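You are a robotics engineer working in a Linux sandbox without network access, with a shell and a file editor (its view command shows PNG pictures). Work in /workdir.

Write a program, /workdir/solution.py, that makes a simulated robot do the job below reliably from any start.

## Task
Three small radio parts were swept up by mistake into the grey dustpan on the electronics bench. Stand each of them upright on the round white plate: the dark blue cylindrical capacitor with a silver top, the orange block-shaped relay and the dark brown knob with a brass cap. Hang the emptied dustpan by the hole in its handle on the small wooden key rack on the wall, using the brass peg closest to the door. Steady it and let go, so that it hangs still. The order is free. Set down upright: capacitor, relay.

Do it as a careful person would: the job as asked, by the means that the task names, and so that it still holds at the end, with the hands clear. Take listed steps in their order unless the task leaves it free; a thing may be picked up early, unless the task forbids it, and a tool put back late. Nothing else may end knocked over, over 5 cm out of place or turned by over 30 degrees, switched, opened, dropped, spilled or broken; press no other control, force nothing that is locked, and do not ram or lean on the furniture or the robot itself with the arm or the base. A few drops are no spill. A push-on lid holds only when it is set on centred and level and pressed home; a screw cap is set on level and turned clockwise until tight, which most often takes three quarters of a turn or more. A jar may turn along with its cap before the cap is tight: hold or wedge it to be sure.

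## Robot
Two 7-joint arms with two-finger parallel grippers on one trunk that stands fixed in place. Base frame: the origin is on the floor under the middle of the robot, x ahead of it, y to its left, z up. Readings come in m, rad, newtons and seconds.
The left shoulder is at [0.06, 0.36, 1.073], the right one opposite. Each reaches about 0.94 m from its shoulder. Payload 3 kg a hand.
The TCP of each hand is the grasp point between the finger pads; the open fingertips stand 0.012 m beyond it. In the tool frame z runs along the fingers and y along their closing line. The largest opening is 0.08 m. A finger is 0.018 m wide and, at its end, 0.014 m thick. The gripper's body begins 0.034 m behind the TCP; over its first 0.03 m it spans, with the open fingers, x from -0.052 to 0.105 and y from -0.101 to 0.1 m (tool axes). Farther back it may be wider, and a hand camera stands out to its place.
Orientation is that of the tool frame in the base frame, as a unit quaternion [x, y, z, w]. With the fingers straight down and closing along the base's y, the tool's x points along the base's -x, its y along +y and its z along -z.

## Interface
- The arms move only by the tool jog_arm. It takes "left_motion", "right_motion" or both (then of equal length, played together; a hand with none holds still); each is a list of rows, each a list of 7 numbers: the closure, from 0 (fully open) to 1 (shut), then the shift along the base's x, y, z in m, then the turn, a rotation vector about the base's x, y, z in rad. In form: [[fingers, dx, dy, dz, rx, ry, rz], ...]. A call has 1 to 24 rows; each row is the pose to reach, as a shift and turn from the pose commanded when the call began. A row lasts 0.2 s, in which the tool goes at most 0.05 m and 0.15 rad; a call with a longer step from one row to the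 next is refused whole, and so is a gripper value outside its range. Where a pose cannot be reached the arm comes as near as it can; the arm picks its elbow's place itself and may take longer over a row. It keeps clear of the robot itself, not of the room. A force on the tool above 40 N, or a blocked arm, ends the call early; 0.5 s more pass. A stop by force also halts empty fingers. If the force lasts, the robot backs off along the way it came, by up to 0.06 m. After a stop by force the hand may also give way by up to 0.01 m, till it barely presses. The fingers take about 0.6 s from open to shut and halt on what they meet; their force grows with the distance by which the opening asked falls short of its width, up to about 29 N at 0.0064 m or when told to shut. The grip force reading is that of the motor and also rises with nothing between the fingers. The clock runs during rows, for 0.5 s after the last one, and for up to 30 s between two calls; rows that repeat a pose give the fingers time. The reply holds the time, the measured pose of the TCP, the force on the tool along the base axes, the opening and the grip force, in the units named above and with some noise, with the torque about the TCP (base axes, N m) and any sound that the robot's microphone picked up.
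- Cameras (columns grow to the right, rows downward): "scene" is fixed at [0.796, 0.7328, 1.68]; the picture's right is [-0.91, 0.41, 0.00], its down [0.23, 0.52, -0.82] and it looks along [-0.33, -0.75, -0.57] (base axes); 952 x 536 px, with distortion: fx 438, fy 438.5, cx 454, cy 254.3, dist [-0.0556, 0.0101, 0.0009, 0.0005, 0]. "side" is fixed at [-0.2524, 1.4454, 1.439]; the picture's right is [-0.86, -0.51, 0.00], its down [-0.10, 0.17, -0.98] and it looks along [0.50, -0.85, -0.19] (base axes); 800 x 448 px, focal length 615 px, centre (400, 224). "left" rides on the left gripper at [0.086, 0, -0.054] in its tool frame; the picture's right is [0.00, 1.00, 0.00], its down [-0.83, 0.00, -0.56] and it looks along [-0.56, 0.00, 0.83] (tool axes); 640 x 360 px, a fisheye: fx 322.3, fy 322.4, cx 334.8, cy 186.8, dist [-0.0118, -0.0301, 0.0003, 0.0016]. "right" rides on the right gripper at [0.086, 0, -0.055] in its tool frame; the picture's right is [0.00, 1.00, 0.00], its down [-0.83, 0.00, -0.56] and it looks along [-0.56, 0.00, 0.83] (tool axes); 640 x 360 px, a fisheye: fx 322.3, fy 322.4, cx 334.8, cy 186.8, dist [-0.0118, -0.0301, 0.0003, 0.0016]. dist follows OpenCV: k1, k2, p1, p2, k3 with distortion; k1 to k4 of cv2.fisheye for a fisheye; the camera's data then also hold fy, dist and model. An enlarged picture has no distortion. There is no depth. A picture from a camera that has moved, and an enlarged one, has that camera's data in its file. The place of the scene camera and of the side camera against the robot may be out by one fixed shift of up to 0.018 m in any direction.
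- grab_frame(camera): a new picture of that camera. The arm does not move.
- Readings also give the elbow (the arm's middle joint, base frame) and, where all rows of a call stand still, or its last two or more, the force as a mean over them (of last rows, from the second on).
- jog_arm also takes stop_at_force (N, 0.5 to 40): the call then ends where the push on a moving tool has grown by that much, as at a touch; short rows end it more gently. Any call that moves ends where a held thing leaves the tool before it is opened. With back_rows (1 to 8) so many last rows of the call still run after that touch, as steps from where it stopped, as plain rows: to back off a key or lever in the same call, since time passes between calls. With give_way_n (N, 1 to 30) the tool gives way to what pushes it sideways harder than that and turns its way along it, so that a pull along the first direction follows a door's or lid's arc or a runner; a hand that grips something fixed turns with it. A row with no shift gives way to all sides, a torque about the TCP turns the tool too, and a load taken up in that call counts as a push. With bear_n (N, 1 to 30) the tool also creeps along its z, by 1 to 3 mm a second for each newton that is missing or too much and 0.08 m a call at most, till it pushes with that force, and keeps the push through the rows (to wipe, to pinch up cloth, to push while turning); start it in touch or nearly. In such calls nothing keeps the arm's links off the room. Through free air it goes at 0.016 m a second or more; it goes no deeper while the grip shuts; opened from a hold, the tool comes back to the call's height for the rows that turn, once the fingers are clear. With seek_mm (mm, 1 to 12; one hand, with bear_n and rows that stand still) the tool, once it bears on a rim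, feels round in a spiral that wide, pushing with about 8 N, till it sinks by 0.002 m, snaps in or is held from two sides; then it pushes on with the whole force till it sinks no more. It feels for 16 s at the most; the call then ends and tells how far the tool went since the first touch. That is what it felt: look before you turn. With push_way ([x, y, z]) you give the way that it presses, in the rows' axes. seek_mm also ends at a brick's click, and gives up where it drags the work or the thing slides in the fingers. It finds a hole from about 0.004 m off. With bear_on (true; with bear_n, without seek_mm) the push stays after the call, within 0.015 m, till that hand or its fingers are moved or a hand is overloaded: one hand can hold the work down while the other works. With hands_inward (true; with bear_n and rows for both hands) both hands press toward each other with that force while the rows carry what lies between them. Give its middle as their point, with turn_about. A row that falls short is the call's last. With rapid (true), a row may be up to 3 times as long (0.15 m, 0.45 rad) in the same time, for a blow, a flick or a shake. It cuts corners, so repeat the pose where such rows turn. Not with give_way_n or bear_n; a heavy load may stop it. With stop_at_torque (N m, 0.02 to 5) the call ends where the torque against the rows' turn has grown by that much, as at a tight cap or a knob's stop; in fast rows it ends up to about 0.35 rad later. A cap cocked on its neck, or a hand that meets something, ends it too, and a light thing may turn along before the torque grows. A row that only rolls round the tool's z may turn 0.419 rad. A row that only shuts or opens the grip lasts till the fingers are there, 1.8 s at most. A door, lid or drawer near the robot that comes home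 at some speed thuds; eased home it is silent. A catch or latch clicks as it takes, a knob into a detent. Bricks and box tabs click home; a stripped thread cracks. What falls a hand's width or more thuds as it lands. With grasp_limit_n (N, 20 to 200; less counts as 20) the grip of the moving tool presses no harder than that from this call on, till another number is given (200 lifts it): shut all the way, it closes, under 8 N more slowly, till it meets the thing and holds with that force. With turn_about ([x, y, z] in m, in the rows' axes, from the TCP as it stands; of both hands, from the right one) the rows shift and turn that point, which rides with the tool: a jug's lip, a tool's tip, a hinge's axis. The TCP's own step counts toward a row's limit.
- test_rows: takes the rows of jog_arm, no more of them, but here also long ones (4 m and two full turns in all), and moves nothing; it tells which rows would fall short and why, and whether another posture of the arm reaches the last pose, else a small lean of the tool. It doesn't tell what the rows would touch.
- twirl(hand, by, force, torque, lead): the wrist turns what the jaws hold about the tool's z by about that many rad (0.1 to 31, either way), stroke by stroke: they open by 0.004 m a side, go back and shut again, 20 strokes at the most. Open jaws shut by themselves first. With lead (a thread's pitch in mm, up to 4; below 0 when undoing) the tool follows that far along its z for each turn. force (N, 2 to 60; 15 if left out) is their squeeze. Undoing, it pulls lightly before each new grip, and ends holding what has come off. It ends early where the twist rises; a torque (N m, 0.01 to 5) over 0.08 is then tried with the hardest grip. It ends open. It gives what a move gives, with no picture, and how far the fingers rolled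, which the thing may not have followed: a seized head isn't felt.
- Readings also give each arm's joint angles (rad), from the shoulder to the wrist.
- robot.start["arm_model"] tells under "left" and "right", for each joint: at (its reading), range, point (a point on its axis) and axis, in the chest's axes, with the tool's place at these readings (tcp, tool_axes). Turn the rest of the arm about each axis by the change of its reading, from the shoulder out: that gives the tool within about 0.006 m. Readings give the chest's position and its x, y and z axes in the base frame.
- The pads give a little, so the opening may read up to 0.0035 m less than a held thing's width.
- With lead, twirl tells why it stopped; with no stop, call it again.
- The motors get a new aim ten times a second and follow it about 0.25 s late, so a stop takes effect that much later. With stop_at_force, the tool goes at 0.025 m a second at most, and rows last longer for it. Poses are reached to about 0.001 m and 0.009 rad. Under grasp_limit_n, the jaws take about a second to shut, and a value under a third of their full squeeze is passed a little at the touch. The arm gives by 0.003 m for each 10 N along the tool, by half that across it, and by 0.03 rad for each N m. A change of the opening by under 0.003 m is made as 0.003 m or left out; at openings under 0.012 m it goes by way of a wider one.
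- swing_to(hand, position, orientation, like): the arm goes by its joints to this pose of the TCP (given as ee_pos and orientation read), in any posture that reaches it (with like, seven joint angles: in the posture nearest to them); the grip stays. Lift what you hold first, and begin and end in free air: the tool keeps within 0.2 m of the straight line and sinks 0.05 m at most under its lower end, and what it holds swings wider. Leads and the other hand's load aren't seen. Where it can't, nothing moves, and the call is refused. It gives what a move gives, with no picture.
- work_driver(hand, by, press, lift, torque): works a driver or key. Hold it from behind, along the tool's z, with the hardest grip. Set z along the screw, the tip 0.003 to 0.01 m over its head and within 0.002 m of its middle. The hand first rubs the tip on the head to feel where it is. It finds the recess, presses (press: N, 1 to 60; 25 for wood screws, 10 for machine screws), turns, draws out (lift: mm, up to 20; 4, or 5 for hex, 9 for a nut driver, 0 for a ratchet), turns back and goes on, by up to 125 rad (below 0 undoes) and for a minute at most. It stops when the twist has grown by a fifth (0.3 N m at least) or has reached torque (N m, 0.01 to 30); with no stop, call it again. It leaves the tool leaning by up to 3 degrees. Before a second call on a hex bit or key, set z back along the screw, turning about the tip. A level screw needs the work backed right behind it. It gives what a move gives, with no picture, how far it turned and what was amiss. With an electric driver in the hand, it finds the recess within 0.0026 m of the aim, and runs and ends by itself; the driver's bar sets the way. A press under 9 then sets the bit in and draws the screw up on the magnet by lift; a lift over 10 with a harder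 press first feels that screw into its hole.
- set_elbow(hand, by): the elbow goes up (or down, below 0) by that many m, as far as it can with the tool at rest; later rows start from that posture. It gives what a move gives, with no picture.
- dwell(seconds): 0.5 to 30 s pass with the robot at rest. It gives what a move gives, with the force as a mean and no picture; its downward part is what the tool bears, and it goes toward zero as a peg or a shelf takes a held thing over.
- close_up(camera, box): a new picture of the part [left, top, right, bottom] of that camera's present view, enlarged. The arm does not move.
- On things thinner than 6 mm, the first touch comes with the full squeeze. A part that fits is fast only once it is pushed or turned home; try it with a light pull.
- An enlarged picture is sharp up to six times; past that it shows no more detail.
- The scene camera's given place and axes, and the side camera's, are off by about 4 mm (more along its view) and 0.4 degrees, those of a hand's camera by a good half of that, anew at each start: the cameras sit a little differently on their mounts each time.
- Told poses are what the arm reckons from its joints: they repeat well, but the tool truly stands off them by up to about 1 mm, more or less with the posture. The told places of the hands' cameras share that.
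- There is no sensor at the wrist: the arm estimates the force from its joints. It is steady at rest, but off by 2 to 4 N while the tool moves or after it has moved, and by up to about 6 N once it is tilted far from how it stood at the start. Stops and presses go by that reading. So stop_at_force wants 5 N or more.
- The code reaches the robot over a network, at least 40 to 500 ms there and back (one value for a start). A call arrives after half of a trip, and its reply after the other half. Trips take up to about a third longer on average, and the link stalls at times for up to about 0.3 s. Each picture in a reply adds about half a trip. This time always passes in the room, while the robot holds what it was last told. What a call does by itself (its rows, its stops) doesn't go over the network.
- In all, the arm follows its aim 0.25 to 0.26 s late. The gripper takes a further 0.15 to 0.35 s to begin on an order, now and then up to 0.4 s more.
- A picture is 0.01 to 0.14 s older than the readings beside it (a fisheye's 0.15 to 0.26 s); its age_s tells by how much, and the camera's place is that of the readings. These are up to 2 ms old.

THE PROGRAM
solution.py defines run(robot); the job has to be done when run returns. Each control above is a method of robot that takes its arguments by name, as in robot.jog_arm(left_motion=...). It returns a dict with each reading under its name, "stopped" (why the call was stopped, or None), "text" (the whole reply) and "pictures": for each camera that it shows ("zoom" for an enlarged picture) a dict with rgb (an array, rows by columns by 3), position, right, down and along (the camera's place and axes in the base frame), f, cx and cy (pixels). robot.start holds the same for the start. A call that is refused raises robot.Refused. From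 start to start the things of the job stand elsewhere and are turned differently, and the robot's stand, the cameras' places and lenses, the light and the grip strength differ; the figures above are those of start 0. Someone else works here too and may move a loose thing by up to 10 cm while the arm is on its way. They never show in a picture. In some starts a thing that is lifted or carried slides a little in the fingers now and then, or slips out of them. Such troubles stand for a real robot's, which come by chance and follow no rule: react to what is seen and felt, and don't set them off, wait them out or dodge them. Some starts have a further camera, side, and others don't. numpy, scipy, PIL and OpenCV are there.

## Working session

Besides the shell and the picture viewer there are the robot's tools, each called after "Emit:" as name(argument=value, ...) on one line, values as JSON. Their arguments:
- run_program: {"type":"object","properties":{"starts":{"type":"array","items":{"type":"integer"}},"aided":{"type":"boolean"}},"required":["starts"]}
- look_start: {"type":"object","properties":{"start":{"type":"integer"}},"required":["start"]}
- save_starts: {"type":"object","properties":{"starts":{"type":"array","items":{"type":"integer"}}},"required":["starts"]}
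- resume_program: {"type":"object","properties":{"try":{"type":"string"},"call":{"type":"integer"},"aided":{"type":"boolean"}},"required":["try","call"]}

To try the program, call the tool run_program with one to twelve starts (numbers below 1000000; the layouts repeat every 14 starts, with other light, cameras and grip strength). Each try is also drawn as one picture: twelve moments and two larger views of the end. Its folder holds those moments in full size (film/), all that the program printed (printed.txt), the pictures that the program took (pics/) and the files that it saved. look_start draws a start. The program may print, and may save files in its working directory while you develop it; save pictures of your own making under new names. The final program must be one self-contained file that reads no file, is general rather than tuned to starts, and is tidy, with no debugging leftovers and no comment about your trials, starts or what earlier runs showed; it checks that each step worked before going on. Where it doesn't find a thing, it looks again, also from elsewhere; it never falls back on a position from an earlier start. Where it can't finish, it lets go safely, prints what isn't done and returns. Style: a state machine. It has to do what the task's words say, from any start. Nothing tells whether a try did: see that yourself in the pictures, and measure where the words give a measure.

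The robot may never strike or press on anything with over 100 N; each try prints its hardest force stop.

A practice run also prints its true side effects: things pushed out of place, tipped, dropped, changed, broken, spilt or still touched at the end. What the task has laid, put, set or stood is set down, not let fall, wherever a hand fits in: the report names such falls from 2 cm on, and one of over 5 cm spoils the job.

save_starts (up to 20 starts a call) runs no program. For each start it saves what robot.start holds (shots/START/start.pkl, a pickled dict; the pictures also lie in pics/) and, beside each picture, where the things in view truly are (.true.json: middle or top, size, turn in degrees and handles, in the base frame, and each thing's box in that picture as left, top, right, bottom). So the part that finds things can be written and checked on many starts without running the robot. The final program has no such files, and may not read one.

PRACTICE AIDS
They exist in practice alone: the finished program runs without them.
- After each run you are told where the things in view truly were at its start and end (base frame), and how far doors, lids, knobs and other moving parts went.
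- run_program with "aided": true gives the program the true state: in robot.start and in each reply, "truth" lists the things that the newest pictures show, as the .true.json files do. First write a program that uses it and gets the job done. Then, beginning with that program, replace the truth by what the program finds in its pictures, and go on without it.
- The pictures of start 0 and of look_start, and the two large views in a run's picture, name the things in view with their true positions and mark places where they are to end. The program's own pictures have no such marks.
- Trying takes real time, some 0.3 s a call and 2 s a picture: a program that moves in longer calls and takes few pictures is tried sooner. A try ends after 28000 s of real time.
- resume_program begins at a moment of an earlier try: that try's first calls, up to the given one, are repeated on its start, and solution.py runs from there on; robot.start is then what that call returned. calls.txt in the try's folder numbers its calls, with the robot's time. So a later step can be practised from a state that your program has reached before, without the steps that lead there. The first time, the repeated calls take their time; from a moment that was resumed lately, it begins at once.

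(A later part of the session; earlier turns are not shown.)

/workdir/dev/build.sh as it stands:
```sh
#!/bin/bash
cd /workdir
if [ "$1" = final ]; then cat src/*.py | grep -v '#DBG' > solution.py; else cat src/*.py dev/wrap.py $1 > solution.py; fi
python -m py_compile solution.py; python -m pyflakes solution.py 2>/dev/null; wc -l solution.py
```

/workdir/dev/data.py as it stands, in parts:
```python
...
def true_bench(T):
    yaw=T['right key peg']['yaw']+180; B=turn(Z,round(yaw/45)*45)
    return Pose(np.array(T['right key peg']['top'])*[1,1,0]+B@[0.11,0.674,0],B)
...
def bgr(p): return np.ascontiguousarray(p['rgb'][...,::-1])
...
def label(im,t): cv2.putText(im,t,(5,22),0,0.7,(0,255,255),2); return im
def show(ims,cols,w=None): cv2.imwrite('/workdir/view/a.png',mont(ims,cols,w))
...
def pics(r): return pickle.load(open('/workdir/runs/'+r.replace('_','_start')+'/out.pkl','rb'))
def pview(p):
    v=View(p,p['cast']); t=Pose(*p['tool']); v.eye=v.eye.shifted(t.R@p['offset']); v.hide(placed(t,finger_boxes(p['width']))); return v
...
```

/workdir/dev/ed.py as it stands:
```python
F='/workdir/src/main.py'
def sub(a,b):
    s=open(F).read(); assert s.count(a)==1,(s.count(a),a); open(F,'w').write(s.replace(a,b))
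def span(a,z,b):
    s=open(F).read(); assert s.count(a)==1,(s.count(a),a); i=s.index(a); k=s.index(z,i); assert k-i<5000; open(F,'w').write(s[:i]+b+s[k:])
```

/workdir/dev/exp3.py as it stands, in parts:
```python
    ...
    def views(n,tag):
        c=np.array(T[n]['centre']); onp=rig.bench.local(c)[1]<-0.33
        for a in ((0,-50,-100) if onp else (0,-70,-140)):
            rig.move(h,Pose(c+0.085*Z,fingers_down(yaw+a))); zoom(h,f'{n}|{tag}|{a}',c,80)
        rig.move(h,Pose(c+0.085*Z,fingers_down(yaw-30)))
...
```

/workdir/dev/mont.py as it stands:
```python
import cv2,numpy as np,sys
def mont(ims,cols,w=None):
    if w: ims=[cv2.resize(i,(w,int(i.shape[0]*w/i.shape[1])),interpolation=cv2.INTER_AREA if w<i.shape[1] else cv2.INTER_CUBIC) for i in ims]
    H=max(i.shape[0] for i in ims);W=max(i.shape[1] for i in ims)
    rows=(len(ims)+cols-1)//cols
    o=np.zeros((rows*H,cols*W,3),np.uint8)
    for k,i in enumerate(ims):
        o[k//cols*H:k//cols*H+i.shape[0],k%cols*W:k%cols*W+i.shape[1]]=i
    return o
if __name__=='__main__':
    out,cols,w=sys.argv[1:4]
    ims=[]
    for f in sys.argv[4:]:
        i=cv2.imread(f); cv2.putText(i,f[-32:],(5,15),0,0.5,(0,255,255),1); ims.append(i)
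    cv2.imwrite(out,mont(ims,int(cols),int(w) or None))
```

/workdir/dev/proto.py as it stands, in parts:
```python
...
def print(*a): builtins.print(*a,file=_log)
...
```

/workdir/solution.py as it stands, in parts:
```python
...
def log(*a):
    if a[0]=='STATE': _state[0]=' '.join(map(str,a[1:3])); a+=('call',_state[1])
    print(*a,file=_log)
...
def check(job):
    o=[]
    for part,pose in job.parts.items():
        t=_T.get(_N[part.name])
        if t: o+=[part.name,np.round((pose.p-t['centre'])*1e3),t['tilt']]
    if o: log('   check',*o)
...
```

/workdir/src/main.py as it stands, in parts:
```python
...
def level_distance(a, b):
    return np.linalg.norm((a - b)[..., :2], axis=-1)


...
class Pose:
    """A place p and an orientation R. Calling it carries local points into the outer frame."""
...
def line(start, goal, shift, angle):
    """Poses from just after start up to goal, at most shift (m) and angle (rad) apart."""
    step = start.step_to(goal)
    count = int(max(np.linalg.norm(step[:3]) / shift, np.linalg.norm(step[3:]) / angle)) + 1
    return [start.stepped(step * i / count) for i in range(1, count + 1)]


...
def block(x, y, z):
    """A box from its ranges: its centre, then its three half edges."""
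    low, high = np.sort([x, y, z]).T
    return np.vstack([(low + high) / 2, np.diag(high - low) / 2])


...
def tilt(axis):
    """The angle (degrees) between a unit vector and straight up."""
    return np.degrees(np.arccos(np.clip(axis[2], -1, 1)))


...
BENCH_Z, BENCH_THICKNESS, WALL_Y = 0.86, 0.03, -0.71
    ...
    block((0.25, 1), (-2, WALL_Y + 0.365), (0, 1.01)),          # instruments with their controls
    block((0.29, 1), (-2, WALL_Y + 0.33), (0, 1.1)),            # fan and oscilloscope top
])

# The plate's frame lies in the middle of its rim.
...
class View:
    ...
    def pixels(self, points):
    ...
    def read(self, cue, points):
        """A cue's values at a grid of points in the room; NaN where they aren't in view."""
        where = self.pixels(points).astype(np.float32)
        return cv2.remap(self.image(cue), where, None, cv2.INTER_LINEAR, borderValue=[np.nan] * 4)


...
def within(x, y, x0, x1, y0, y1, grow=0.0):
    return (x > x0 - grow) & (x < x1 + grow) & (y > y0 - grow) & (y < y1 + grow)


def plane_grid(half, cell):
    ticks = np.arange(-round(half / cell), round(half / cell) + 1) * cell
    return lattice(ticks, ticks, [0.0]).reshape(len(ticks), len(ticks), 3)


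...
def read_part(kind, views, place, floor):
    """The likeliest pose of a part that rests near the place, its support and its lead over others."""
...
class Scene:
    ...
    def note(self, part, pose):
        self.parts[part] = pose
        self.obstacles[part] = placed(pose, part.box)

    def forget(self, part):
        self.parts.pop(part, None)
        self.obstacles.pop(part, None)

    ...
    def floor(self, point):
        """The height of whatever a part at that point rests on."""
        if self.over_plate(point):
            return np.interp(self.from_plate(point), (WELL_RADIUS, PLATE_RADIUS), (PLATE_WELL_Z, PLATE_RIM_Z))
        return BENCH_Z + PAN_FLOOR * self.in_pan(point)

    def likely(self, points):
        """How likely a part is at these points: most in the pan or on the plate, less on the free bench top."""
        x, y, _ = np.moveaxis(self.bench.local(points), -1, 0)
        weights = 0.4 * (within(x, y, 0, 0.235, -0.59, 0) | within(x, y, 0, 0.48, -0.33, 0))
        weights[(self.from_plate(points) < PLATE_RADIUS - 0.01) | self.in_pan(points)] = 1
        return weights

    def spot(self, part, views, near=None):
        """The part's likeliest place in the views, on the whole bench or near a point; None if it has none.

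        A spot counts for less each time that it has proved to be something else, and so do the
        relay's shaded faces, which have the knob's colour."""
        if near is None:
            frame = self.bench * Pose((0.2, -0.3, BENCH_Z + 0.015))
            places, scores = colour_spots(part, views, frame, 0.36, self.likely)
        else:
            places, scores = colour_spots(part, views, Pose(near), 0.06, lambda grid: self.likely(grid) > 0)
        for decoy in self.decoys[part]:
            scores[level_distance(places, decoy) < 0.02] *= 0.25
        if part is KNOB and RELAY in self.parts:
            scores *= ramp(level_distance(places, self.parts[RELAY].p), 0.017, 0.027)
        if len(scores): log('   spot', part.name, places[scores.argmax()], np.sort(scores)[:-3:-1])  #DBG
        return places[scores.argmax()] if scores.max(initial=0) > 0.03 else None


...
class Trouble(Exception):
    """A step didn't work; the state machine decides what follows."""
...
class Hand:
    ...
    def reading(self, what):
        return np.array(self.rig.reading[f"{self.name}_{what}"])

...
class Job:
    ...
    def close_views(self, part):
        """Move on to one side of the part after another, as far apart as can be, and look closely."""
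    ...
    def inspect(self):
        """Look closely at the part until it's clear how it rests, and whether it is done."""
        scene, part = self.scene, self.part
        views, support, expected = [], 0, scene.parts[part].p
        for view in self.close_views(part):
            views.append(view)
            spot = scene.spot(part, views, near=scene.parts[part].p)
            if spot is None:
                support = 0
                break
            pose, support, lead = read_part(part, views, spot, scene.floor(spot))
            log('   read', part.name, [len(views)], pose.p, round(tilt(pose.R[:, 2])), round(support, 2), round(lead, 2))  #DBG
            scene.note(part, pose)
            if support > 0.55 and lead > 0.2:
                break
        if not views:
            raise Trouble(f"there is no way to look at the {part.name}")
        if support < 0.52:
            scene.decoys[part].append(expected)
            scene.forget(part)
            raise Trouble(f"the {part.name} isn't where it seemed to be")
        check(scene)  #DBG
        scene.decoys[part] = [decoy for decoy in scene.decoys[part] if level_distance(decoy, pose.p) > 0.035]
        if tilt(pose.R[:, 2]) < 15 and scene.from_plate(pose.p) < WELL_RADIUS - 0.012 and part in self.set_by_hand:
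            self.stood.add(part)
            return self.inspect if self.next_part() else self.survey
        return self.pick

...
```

Emit:
run_program(starts=[12,1,7], aided=true)

```text
start 12: the program ran to its end; ended at 604 s after 270 calls; force stops 0; side effects: none; picture: runs/023_start12/film.png
truly, at the start (base frame, m): capacitor middle [0.445, 0.332, 0.876], turned 135.0 degrees; side plate middle [0.598, 0.134, 0.87], turned -40.0 degrees; relay middle [0.529, 0.416, 0.876], turned 135.0 degrees; spare knob middle [0.474, 0.389, 0.872], turned 135.0 degrees; dustpan middle [0.447, 0.334, 0.892], turned 45.0 degrees; right key peg top [0.604, -0.194, 1.333], turned -135.0 degrees
truly, at the end (base frame, m): capacitor middle [0.58, 0.098, 0.879], turned 136.0 degrees; side plate middle [0.598, 0.133, 0.87], turned -40.0 degrees; relay middle [0.639, 0.122, 0.877], turned 136.0 degrees; spare knob middle [0.572, 0.161, 0.874], turned 158.0 degrees; dustpan middle [0.598, -0.188, 1.17], turned 133.0 degrees; right key peg top [0.604, -0.194, 1.333], turned -135.0 degrees; supply switch middle [0.692, 0.347, 0.893], turned to -0.0 degrees (shut 0.0, open 50.0); test fan rotor middle [0.756, 0.305, 1.041], turned to -0.0 degrees (shut 0.0, open 360.0); supply voltage dial middle [0.745, 0.394, 0.915], turned to 0.0 degrees (shut 0.0, open 120.0)
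truly, parts that move: test fan rotor turns from 0 (shut) to 360 (open) degrees: -0 at the start, -0 to -0 on the way, -0 at the end; supply switch turns from 0 (shut) to 50 (open) degrees: -0 at the start, -0 to -0 on the way, -0 at the end; supply voltage dial turns from 0 (shut) to 120 (open) degrees: 0 at the start, 0 to 0 on the way, 0 at the end; oscilloscope switch turns from 0 (shut) to 50 (open) degrees: -0 at the start, -0 to -0 on the way, -0 at the end; oscilloscope gain dial turns from 0 (shut) to 120 (open) degrees: 0 at the start, 0 to 0 on the way, 0 at the end; oscilloscope source dial turns from 0 (shut) to 90 (open) degrees: 0 at the start, 0 to 0 on the way, 0 at the end
drag: there is no way to get at the relay
drag: there is no way to get at the relay
pick: the left hand was stopped: stopped in row 7 (left hand): the held thing left the tool; the commanded pose is now the measured one
Done.

start 1: the program ran to its end; ended at 1064 s after 451 calls; force stops 0; side effects: none; picture: runs/023_start1/film.png
truly, at the start (base frame, m): capacitor middle [0.481, 0.297, 0.876], turned 135.0 degrees; side plate middle [0.617, 0.074, 0.87], turned -141.0 degrees; relay middle [0.565, 0.381, 0.876], turned 135.0 degrees; spare knob middle [0.509, 0.354, 0.872], turned 135.0 degrees; dustpan middle [0.482, 0.299, 0.892], turned 45.0 degrees; right key peg top [0.639, -0.229, 1.333], turned -135.0 degrees
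truly, at the end (base frame, m): capacitor middle [0.597, 0.039, 0.879], turned 135.0 degrees; side plate middle [0.617, 0.074, 0.87], turned -141.0 degrees; relay middle [0.657, 0.073, 0.877], turned -45.0 degrees; spare knob middle [0.589, 0.102, 0.874], turned 158.0 degrees; dustpan middle [0.634, -0.223, 1.17], turned 133.0 degrees; right key peg top [0.639, -0.229, 1.333], turned -135.0 degrees; supply switch middle [0.728, 0.312, 0.893], turned to -0.0 degrees (shut 0.0, open 50.0); test fan rotor middle [0.791, 0.27, 1.041], turned to -0.0 degrees (shut 0.0, open 360.0); supply voltage dial middle [0.78, 0.358, 0.915], turned to 0.0 degrees (shut 0.0, open 120.0)
truly, parts that move: test fan rotor turns from 0 (shut) to 360 (open) degrees: -0 at the start, -0 to -0 on the way, -0 at the end; supply switch turns from 0 (shut) to 50 (open) degrees: -0 at the start, -0 to -0 on the way, -0 at the end; supply voltage dial turns from 0 (shut) to 120 (open) degrees: 0 at the start, 0 to 0 on the way, 0 at the end; oscilloscope switch turns from 0 (shut) to 50 (open) degrees: -0 at the start, -0 to -0 on the way, -0 at the end; oscilloscope gain dial turns from 0 (shut) to 120 (open) degrees: 0 at the start, 0 to 0 on the way, 0 at the end; oscilloscope source dial turns from 0 (shut) to 90 (open) degrees: 0 at the start, 0 to 0 on the way, 0 at the end
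inspect: the relay isn't where it seemed to be
inspect: the relay isn't where it seemed to be
inspect: the relay isn't where it seemed to be
inspect: the relay isn't where it seemed to be
inspect: the relay isn't where it seemed to be
inspect: the relay isn't where it seemed to be
inspect: the relay isn't where it seemed to be
drag: there is no way to get at the relay
drag: there is no way to get at the relay
Done.

start 7: the program ran to its end; ended at 1035 s after 462 calls; force stops 0; side effects: none; picture: runs/023_start7/film.png
truly, at the start (base frame, m): capacitor middle [0.445, 0.262, 0.876], turned 135.0 degrees; side plate middle [0.576, 0.028, 0.87], turned -45.0 degrees; relay middle [0.529, 0.345, 0.876], turned 135.0 degrees; spare knob middle [0.474, 0.318, 0.872], turned 135.0 degrees; dustpan middle [0.447, 0.263, 0.892], turned 45.0 degrees; right key peg top [0.604, -0.264, 1.333], turned -135.0 degrees
truly, at the end (base frame, m): capacitor middle [0.552, -0.002, 0.879], turned -156.0 degrees; side plate middle [0.574, 0.03, 0.87], turned -45.0 degrees; relay middle [0.719, 0.497, 0.871], turned 25.0 degrees; spare knob middle [0.544, 0.062, 0.874], turned 158.0 degrees; dustpan middle [0.599, -0.258, 1.17], turned 132.0 degrees; right key peg top [0.604, -0.264, 1.333], turned -135.0 degrees; supply switch middle [0.692, 0.276, 0.893], turned to -0.0 degrees (shut 0.0, open 50.0); test fan rotor middle [0.756, 0.234, 1.041], turned to -0.0 degrees (shut 0.0, open 360.0)
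truly, parts that move: test fan rotor turns from 0 (shut) to 360 (open) degrees: -0 at the start, -0 to -0 on the way, -0 at the end; supply switch turns from 0 (shut) to 50 (open) degrees: -0 at the start, -0 to -0 on the way, -0 at the end; supply voltage dial turns from 0 (shut) to 120 (open) degrees: 0 at the start, 0 to 0 on the way, 0 at the end; oscilloscope switch turns from 0 (shut) to 50 (open) degrees: -0 at the start, -0 to -0 on the way, -0 at the end; oscilloscope gain dial turns from 0 (shut) to 120 (open) degrees: 0 at the start, 0 to 0 on the way, 0 at the end; oscilloscope source dial turns from 0 (shut) to 90 (open) degrees: 0 at the start, 0 to 0 on the way, 0 at the end
carry: the left hand was stopped: stopped in row 5 (left hand): the held thing left the tool; the commanded pose is now the measured one
carry: the left hand was stopped: stopped in row 6 (left hand): the held thing left the tool; the commanded pose is now the measured one
pick: the fingers met something beside the relay
pick: the left hand was stopped: stopped in row 7 (left hand): the held thing left the tool; the commanded pose is now the measured one
inspect: the relay isn't where it seemed to be
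inspect: the relay isn't where it seemed to be
pick: the left hand was stopped: stopped in row 6 (left hand): the held thing left the tool; the commanded pose is now the measured one
inspect: the relay isn't where it seemed to be
inspect: the relay isn't where it seemed to be
inspect: the relay isn't where it seemed to be
inspect: the relay isn't where it seemed to be
inspect: the relay isn't where it seemed to be
inspect: the relay isn't where it seemed to be
inspect: the relay isn't where it seemed to be
Not done: the relay doesn't stand on the plate
```

```bash
cd /workdir && python dev/story.py 023_7 | cut -c1-700; echo; python dev/story.py 023_1 | cut -c1-1100 | grep '!'
```

```text
#7:rel(160,-0,14)t10,0.73,0.35 
  GRIP y-2 o47 l0 p2 w28 
DROP relay [ 0.068 -0.129 0.083 -4.049 0. ] rel>(208,7,12)t97 !SLIP #11:rel(209,5,10)t90,0.75,0.18 #12:rel(209,6,12)t97,0.84,0.29 
  GRIP y-44 o40 l0 p2 w21 rel>(233,47,11)t0 !SLIP #16:rel(233,47,11)t0,0.79,0.39 
  GRIP y6 o36 l0 p2 w19 
DROP relay [ 0.061 -0.137 0.083 -20. 0. ] rel>(86,-169,14)t90 #20:rel(87,-170,14)t90,0.65,0.02 #21:rel(87,-168,14)t90,0.71,0.34 
  GRIP y-23 o38 l-20 p3 cap>(41,4,16)t0 kno>(100,23,12)t0 dus>(43,4,32)t0 !#22 thing beside the relay #25:rel(87,-168,14)t90,0.74,0.38 
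  GRIP y-20 o38 l-20 p2 w22 rel>(134,-26,18)t90 touch0 #27:rel(136,-26,17)t90,0.89,0.18 #28:rel(135,-27,17)t90,0.85,0.23 
  GRIP y-62 o36 l0 p2 w20 rel>(321,57,14)t90 touch-1 #30:rel(322,59,14)t90,0.88,0.2 
  GRIP y-243 o36 l-30 p2 w20 rel>(389,-21,20)t36 !SLIP rel>(401,-27,11)t0 #34:rel(-77,-414,14)t92,0.62,0.04 #35:rel(-75,-414,14)t90,0.45,0.1 #36:rel(-77,-405,14)t90,0.29,0.0 #37:rel(-74,-416,9)t85,0.41,0.08 !#37  where it seemed to be !#40  where it seemed to be #45:kno(102,23,11)t0,0.98,0.23 
  GRIP y-23 o41 l0 p2 w16 kno>(-31,-213,14)t0 touch0 pla>(-32,-255,10)t0 #48:kno(-31,-211,14)t0,0.95,0.27 #49:cap(41,4,16)t0,0.92,0.72 
  GRIP y0 o35 l0 p2 w19 cap>(23,24,13)t90 !SLIP !#53  where it seemed to be #58:cap(25,24,13)t90,0.8,0.65 
  GRIP y-6 o47 l20 p3 w30 cap>(134,35,14)t90 touch1 #60:cap(134,35,13)t90,0.83,0.68 
  GRIP y-75 o35 l-23 p2 w18 cap>(136,4,19)t17 touch1 cap>(141,4,17)t0 #62:cap(142,3,16)t0,0.78,0.71 
  GRIP y-23 o35 l0 p2 w19 cap>(-70,-262,19)t0 touch0 #65:cap(-69,-261,18)t0,0.95,0.73 #72:rel(-78,-405,11)t180,0.52,0.02 #73:rel(-77,-414,14)t89,0.54,0.08 #74:rel(-73,-414,11)t0,0.42,0.07 #75:rel(-77,-415,13)t89,0.48,0.16 !#75  where it seemed to be !#78  where it seemed to be !#81  where it seemed to be #88:rel(-79,-398,14)t90,0.48,0.01 #89:rel(-77,-415,14)t90,0.56,0.13 #90:rel(-74,-415,10)t1,0.43,0.1 #91:rel(-77,-416,14)t90,0.5,0.27 !#91  where it seemed to be !#94  where it seemed to be !#97  where it seemed to be w22 dus>(-218,-476,310)t78 #117:kno(-31,-211,14)t0,0.96,0.24

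DROP relay [ 0.068 -0.129 0.083 -4.049 0. ] rel>(104,-141,10)t90 #11:rel(106,-138,10)t90,0.46,0.03 #12:rel(104,-141,10)t90,0.66,0.0 #13:rel(86,-145,18)t89,0.61,0.07 #14:rel(101,-139,11)t0,0.44,0.06 !#14  where it seemed to be #17:rel(-74,-416,11)t0,0.36,0.05 #18:rel(-78,-415,15)t85,0.49,0.02 !#19  where it seemed to be #22:rel(107,-139,10)t90,0.47,0.02 #23:rel(104,-141,10)t90,0.65,0.0 #24:rel(85,-144,18)t89,0.62,0.09 #25:rel(101,-139,10)t90,0.49,0.08 !#25  where it seemed to be #30:kno(102,19,11)t0,0.98,0.24 
  GRIP y0 o35 l0 p2 w19 cap>(-60,-265,19)t0 touch0 #37:cap(-59,-266,18)t0,0.92,0.74 !#40  where it seemed to be #47:rel(107,-139,10)t90,0.46,0.03 #48:rel(104,-141,10)t90,0.67,0.0 #49:rel(87,-144,18)t90,0.6,0.03 #50:rel(101,-139,11)t0,0.45,0.0 !#50  where it seemed to be #53:rel(-74,-416,11)t0,0.35,0.02 #54:rel(-79,-416,15)t86,0.52,0.01 !#55  where it seemed to be !#58  where it seemed to be #61:rel(107,-139,10)t90,0.46,0.03 #62:rel(104,-141,10)t90,0.66,0.0 #63:rel(87,-144,17)t90,0.61,0.05 #64:rel(104,-141,10)t90,0.77,0.0 DRAG-0N rel>(102,-153,10)t90 #67:rel(102,-153,10)t90,0.57,0.24 DRAG6N rel>(85,-170,10)t90 #70:rel(85,-171,10)t90,0.56,0.25 
DROP relay [ 0.061 -0.137 0.083 -20. 0. ] rel>(63,-141,11)t0 #78:rel(64,-141,11)t0,0.52,0.37 #79:rel(63,-141,11)t0,0.63,0.4 DRAG6N rel>(69,-163,11)t0 #82:rel(69,-163,11)t0,0.89,0.62 !#82 ay to get at the relay #85:rel(70,-163,11)t180,0.72,0.0 #86:rel(69,-163,10)t2,0.84,0.54 DRAG4N rel>(52,-146,11)t0 #89:rel(52,-145,11)t0,0.58,0.37 !#89 ay to get at the relay w22 dus>(-219,-477,310)t78 #105:rel(52,-146,11)t2,0.91,0.69 
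```

```bash
cd /workdir/dev && cat > /tmp/t.py <<'E'
exec(open('/workdir/dev/data.py').read())
P=pics('023_7'); B=true_bench(next(p['truth'] for p in P if 'right key peg' in p['truth'])); ims=[]
ids=[i for i,p in enumerate(P) if p['state'].startswith('survey') and i>105]; print(ids)
for i in ids[-9:-3]:
    v=pview(P[i]); g=(B*Pose((0.4,-0.3,BENCH_Z+0.015)))(plane_grid(0.45,0.0015))[::-1]
    im=cv2.remap(bgr(P[i]),v.pixels(g).astype(np.float32),None,cv2.INTER_LINEAR)[80:540]
    for x in (0,0.48,0.6,0.7): cv2.line(im,(int(300+(x-0.4)/0.0015),0),(int(300+(x-0.4)/0.0015),460),(0,255,0),1)
    ims.append(label(im,str(i)))
show(ims,3,520)
E
python /tmp/t.py
```

```text
[113, 114, 115, 116, 118, 119, 120, 121]
```

View /workdir/view/a.png

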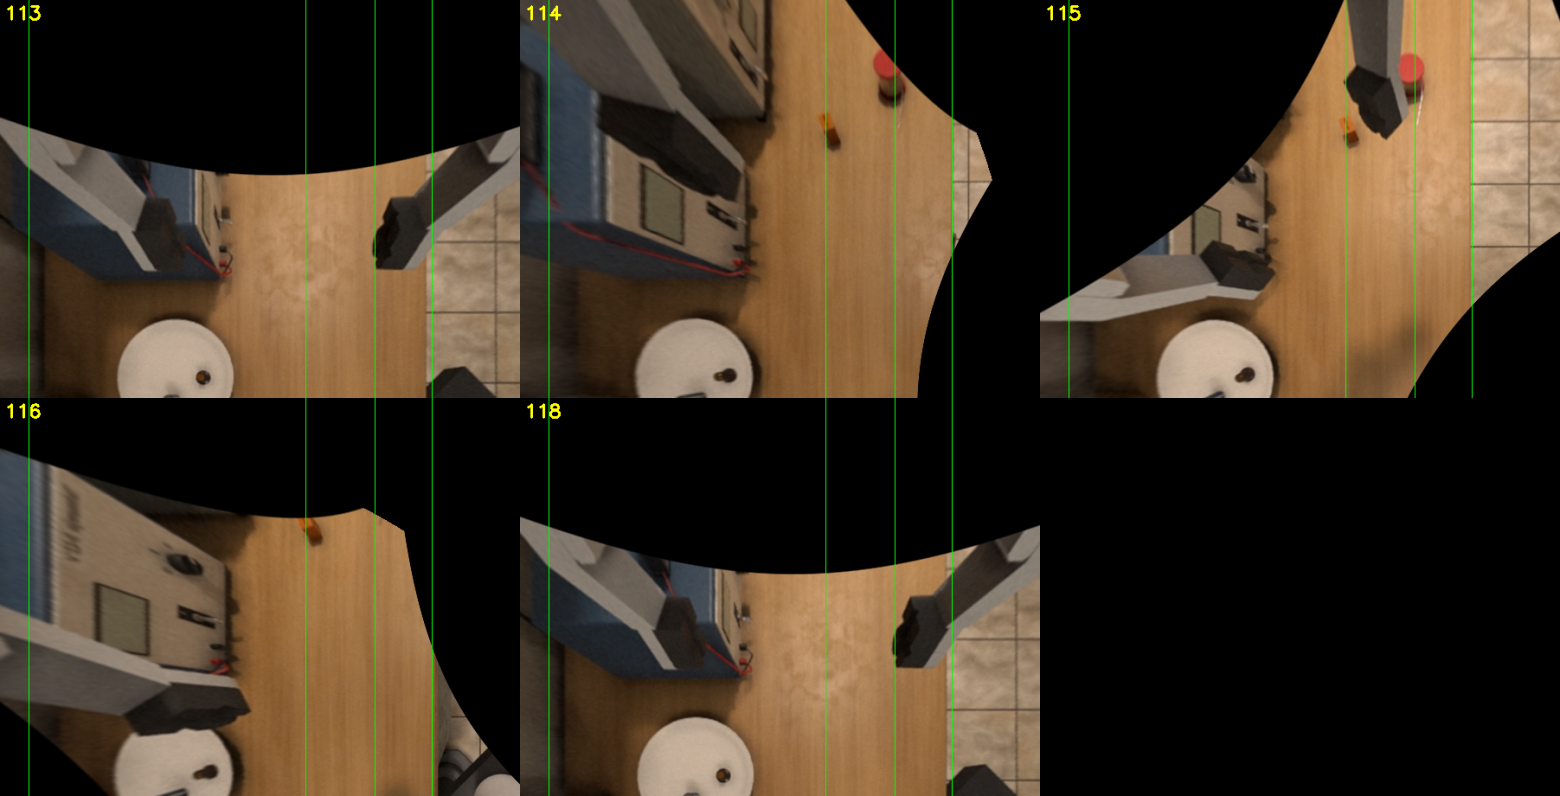

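```bash
cd /workdir/dev && cat > /tmp/t.py <<'E'
exec(open('/workdir/dev/data.py').read())
ims=[]
for r in ('020_42','020_43','020_45','020_47','017_39','017_41'):
    P=pics(r); B=true_bench(next(p['truth'] for p in P if 'right key peg' in p['truth'])); i=6
    v=pview(P[i]); g=(B*Pose((0.4,-0.3,BENCH_Z)))(plane_grid(0.45,0.0015)).swapaxes(0,1)[::-1]
    im=cv2.remap(bgr(P[i]),v.pixels(g).astype(np.float32),None,cv2.INTER_LINEAR)
    for x in (0,0.5,0.55,0.6): cv2.line(im,(int(300+(x-0.4)/0.0015),0),(int(300+(x-0.4)/0.0015),600),(0,255,0),1)
    for y in (0,-0.08,-0.14,-0.33): cv2.line(im,(0,int(300-(y+0.3)/0.0015)),(600,int(300-(y+0.3)/0.0015)),(255,0,0),1)
    ims.append(label(im[70:400].copy(),r))
show(ims,3,520)
E
python /tmp/t.py
```

```text
Traceback (most recent call last):
  File "/tmp/t.py", line 4, in <module>
    P=pics(r); B=true_bench(next(p['truth'] for p in P if 'right key peg' in p['truth'])); i=6
  File "<string>", line 38, in pics
FileNotFoundError: [Errno 2] No such file or directory: '/workdir/runs/020_start45/out.pkl'
```

View /workdir/view/a.png

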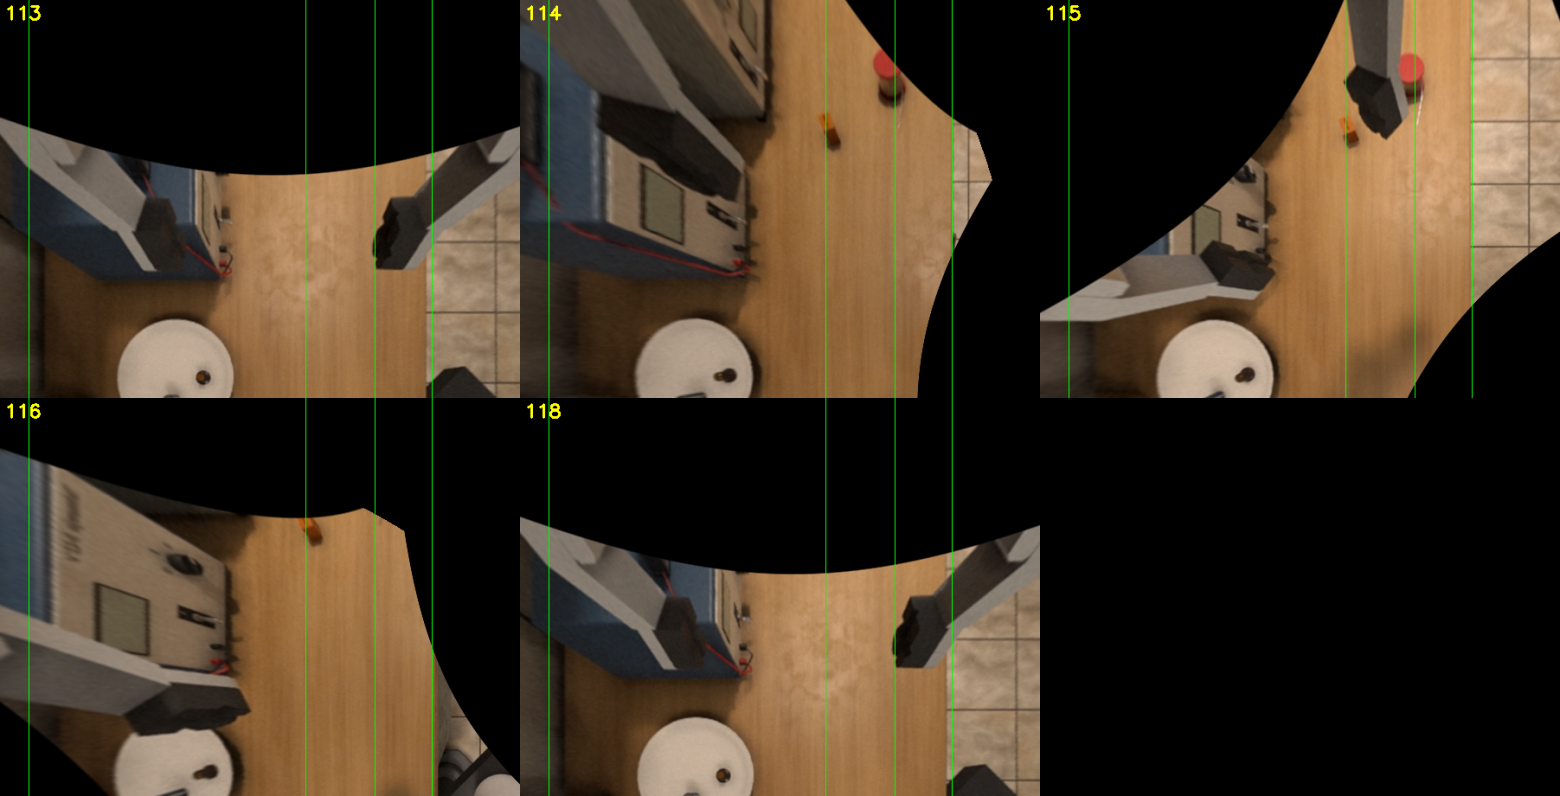

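```bash
cd /workdir/dev && sed -i "s/'020_45',/'020_44',/" /tmp/t.py && python /tmp/t.py && cp ../view/a.png ../view/spool.png
```

```text
(no output)
```

View /workdir/view/spool.png

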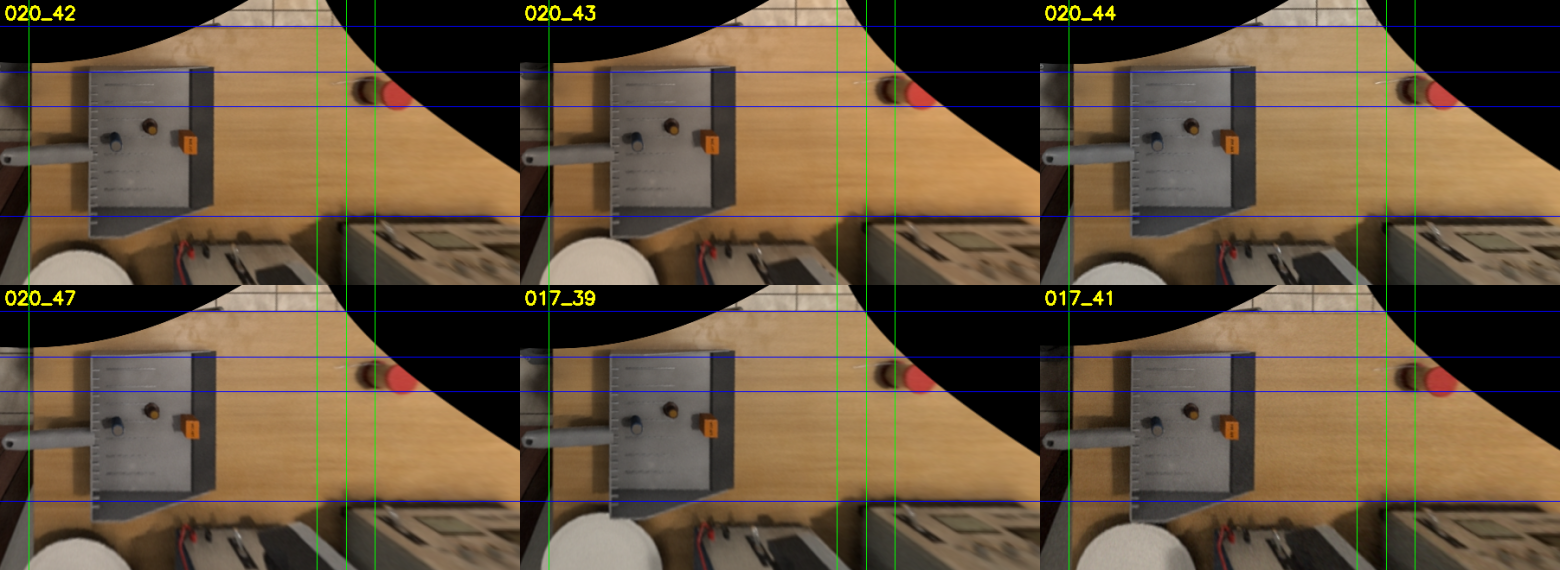

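```bash
cd /workdir/dev && python - <<'E'
from ed import *
sub('''    block((0.29, 1), (-2, WALL_Y + 0.33), (0, 1.1)),            # fan and oscilloscope top
''','''    block((0.29, 1), (-2, WALL_Y + 0.33), (0, 1.1)),            # fan and oscilloscope top
    block((0.56, 2), (WALL_Y, -0.08), (0, 0.92)),               # far end with the tools
''')
sub("within(x, y, 0, 0.48, -0.33, 0))","within(x, y, 0, 0.55, -0.33, 0))")
sub("frame = self.bench * Pose((0.2, -0.3, BENCH_Z + 0.015))","frame = self.bench * Pose((0.24, -0.3, BENCH_Z + 0.015))")
span('''        views, support, expected = [], 0, scene.parts[part].p''','''        if tilt(pose.R[:, 2]) < 15''','''        views, readings, expected = [], [], scene.parts[part].p
        for view in self.close_views(part):
            views.append(view)
            spot = scene.spot(part, views, near=scene.parts[part].p)
            if spot is None:
                break
            pose, support, lead = read_part(part, views, spot, scene.floor(spot))
            log('   read', part.name, [len(views)], pose.p, round(tilt(pose.R[:, 2])), round(support, 2), round(lead, 2))  #DBG
            clear = support > 0.55 and lead > 0.2
            readings.append((support + 0.04 * len(views) + clear, pose))
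            scene.note(part, pose)
            if clear:
                break
        if not views:
            raise Trouble(f"there is no way to look at the {part.name}")
        trust, pose = max(readings, key=lambda reading: reading[0], default=(0, None))
        if trust < 0.68:
            scene.decoys[part].append(expected)
            scene.forget(part)
            raise Trouble(f"the {part.name} isn't where it seemed to be")
        scene.note(part, pose)
        check(scene)  #DBG
        scene.decoys[part] = [decoy for decoy in scene.decoys[part] if level_distance(decoy, pose.p) > 0.035]
''')
E
cp ../src/main.py backup/main_v9.py; ./build.sh final; python undefined.py ../solution.py | grep -v "unused local"; timeout 500 python sim.py 20 22 0; grep -n "log(\|keep(\|check(\|truth\|DBG\|open(" ../solution.py
```

```text
1667 solution.py
unused globals {'PLATE_SECTOR', 'run'}
attrs never read {'__call__', '__mul__', '__init__'}
long []
clean 28 of 28 cpu 4.0 188
307:        self.tone = (np.log(rgb + 4) - cast).astype(np.float32)
```

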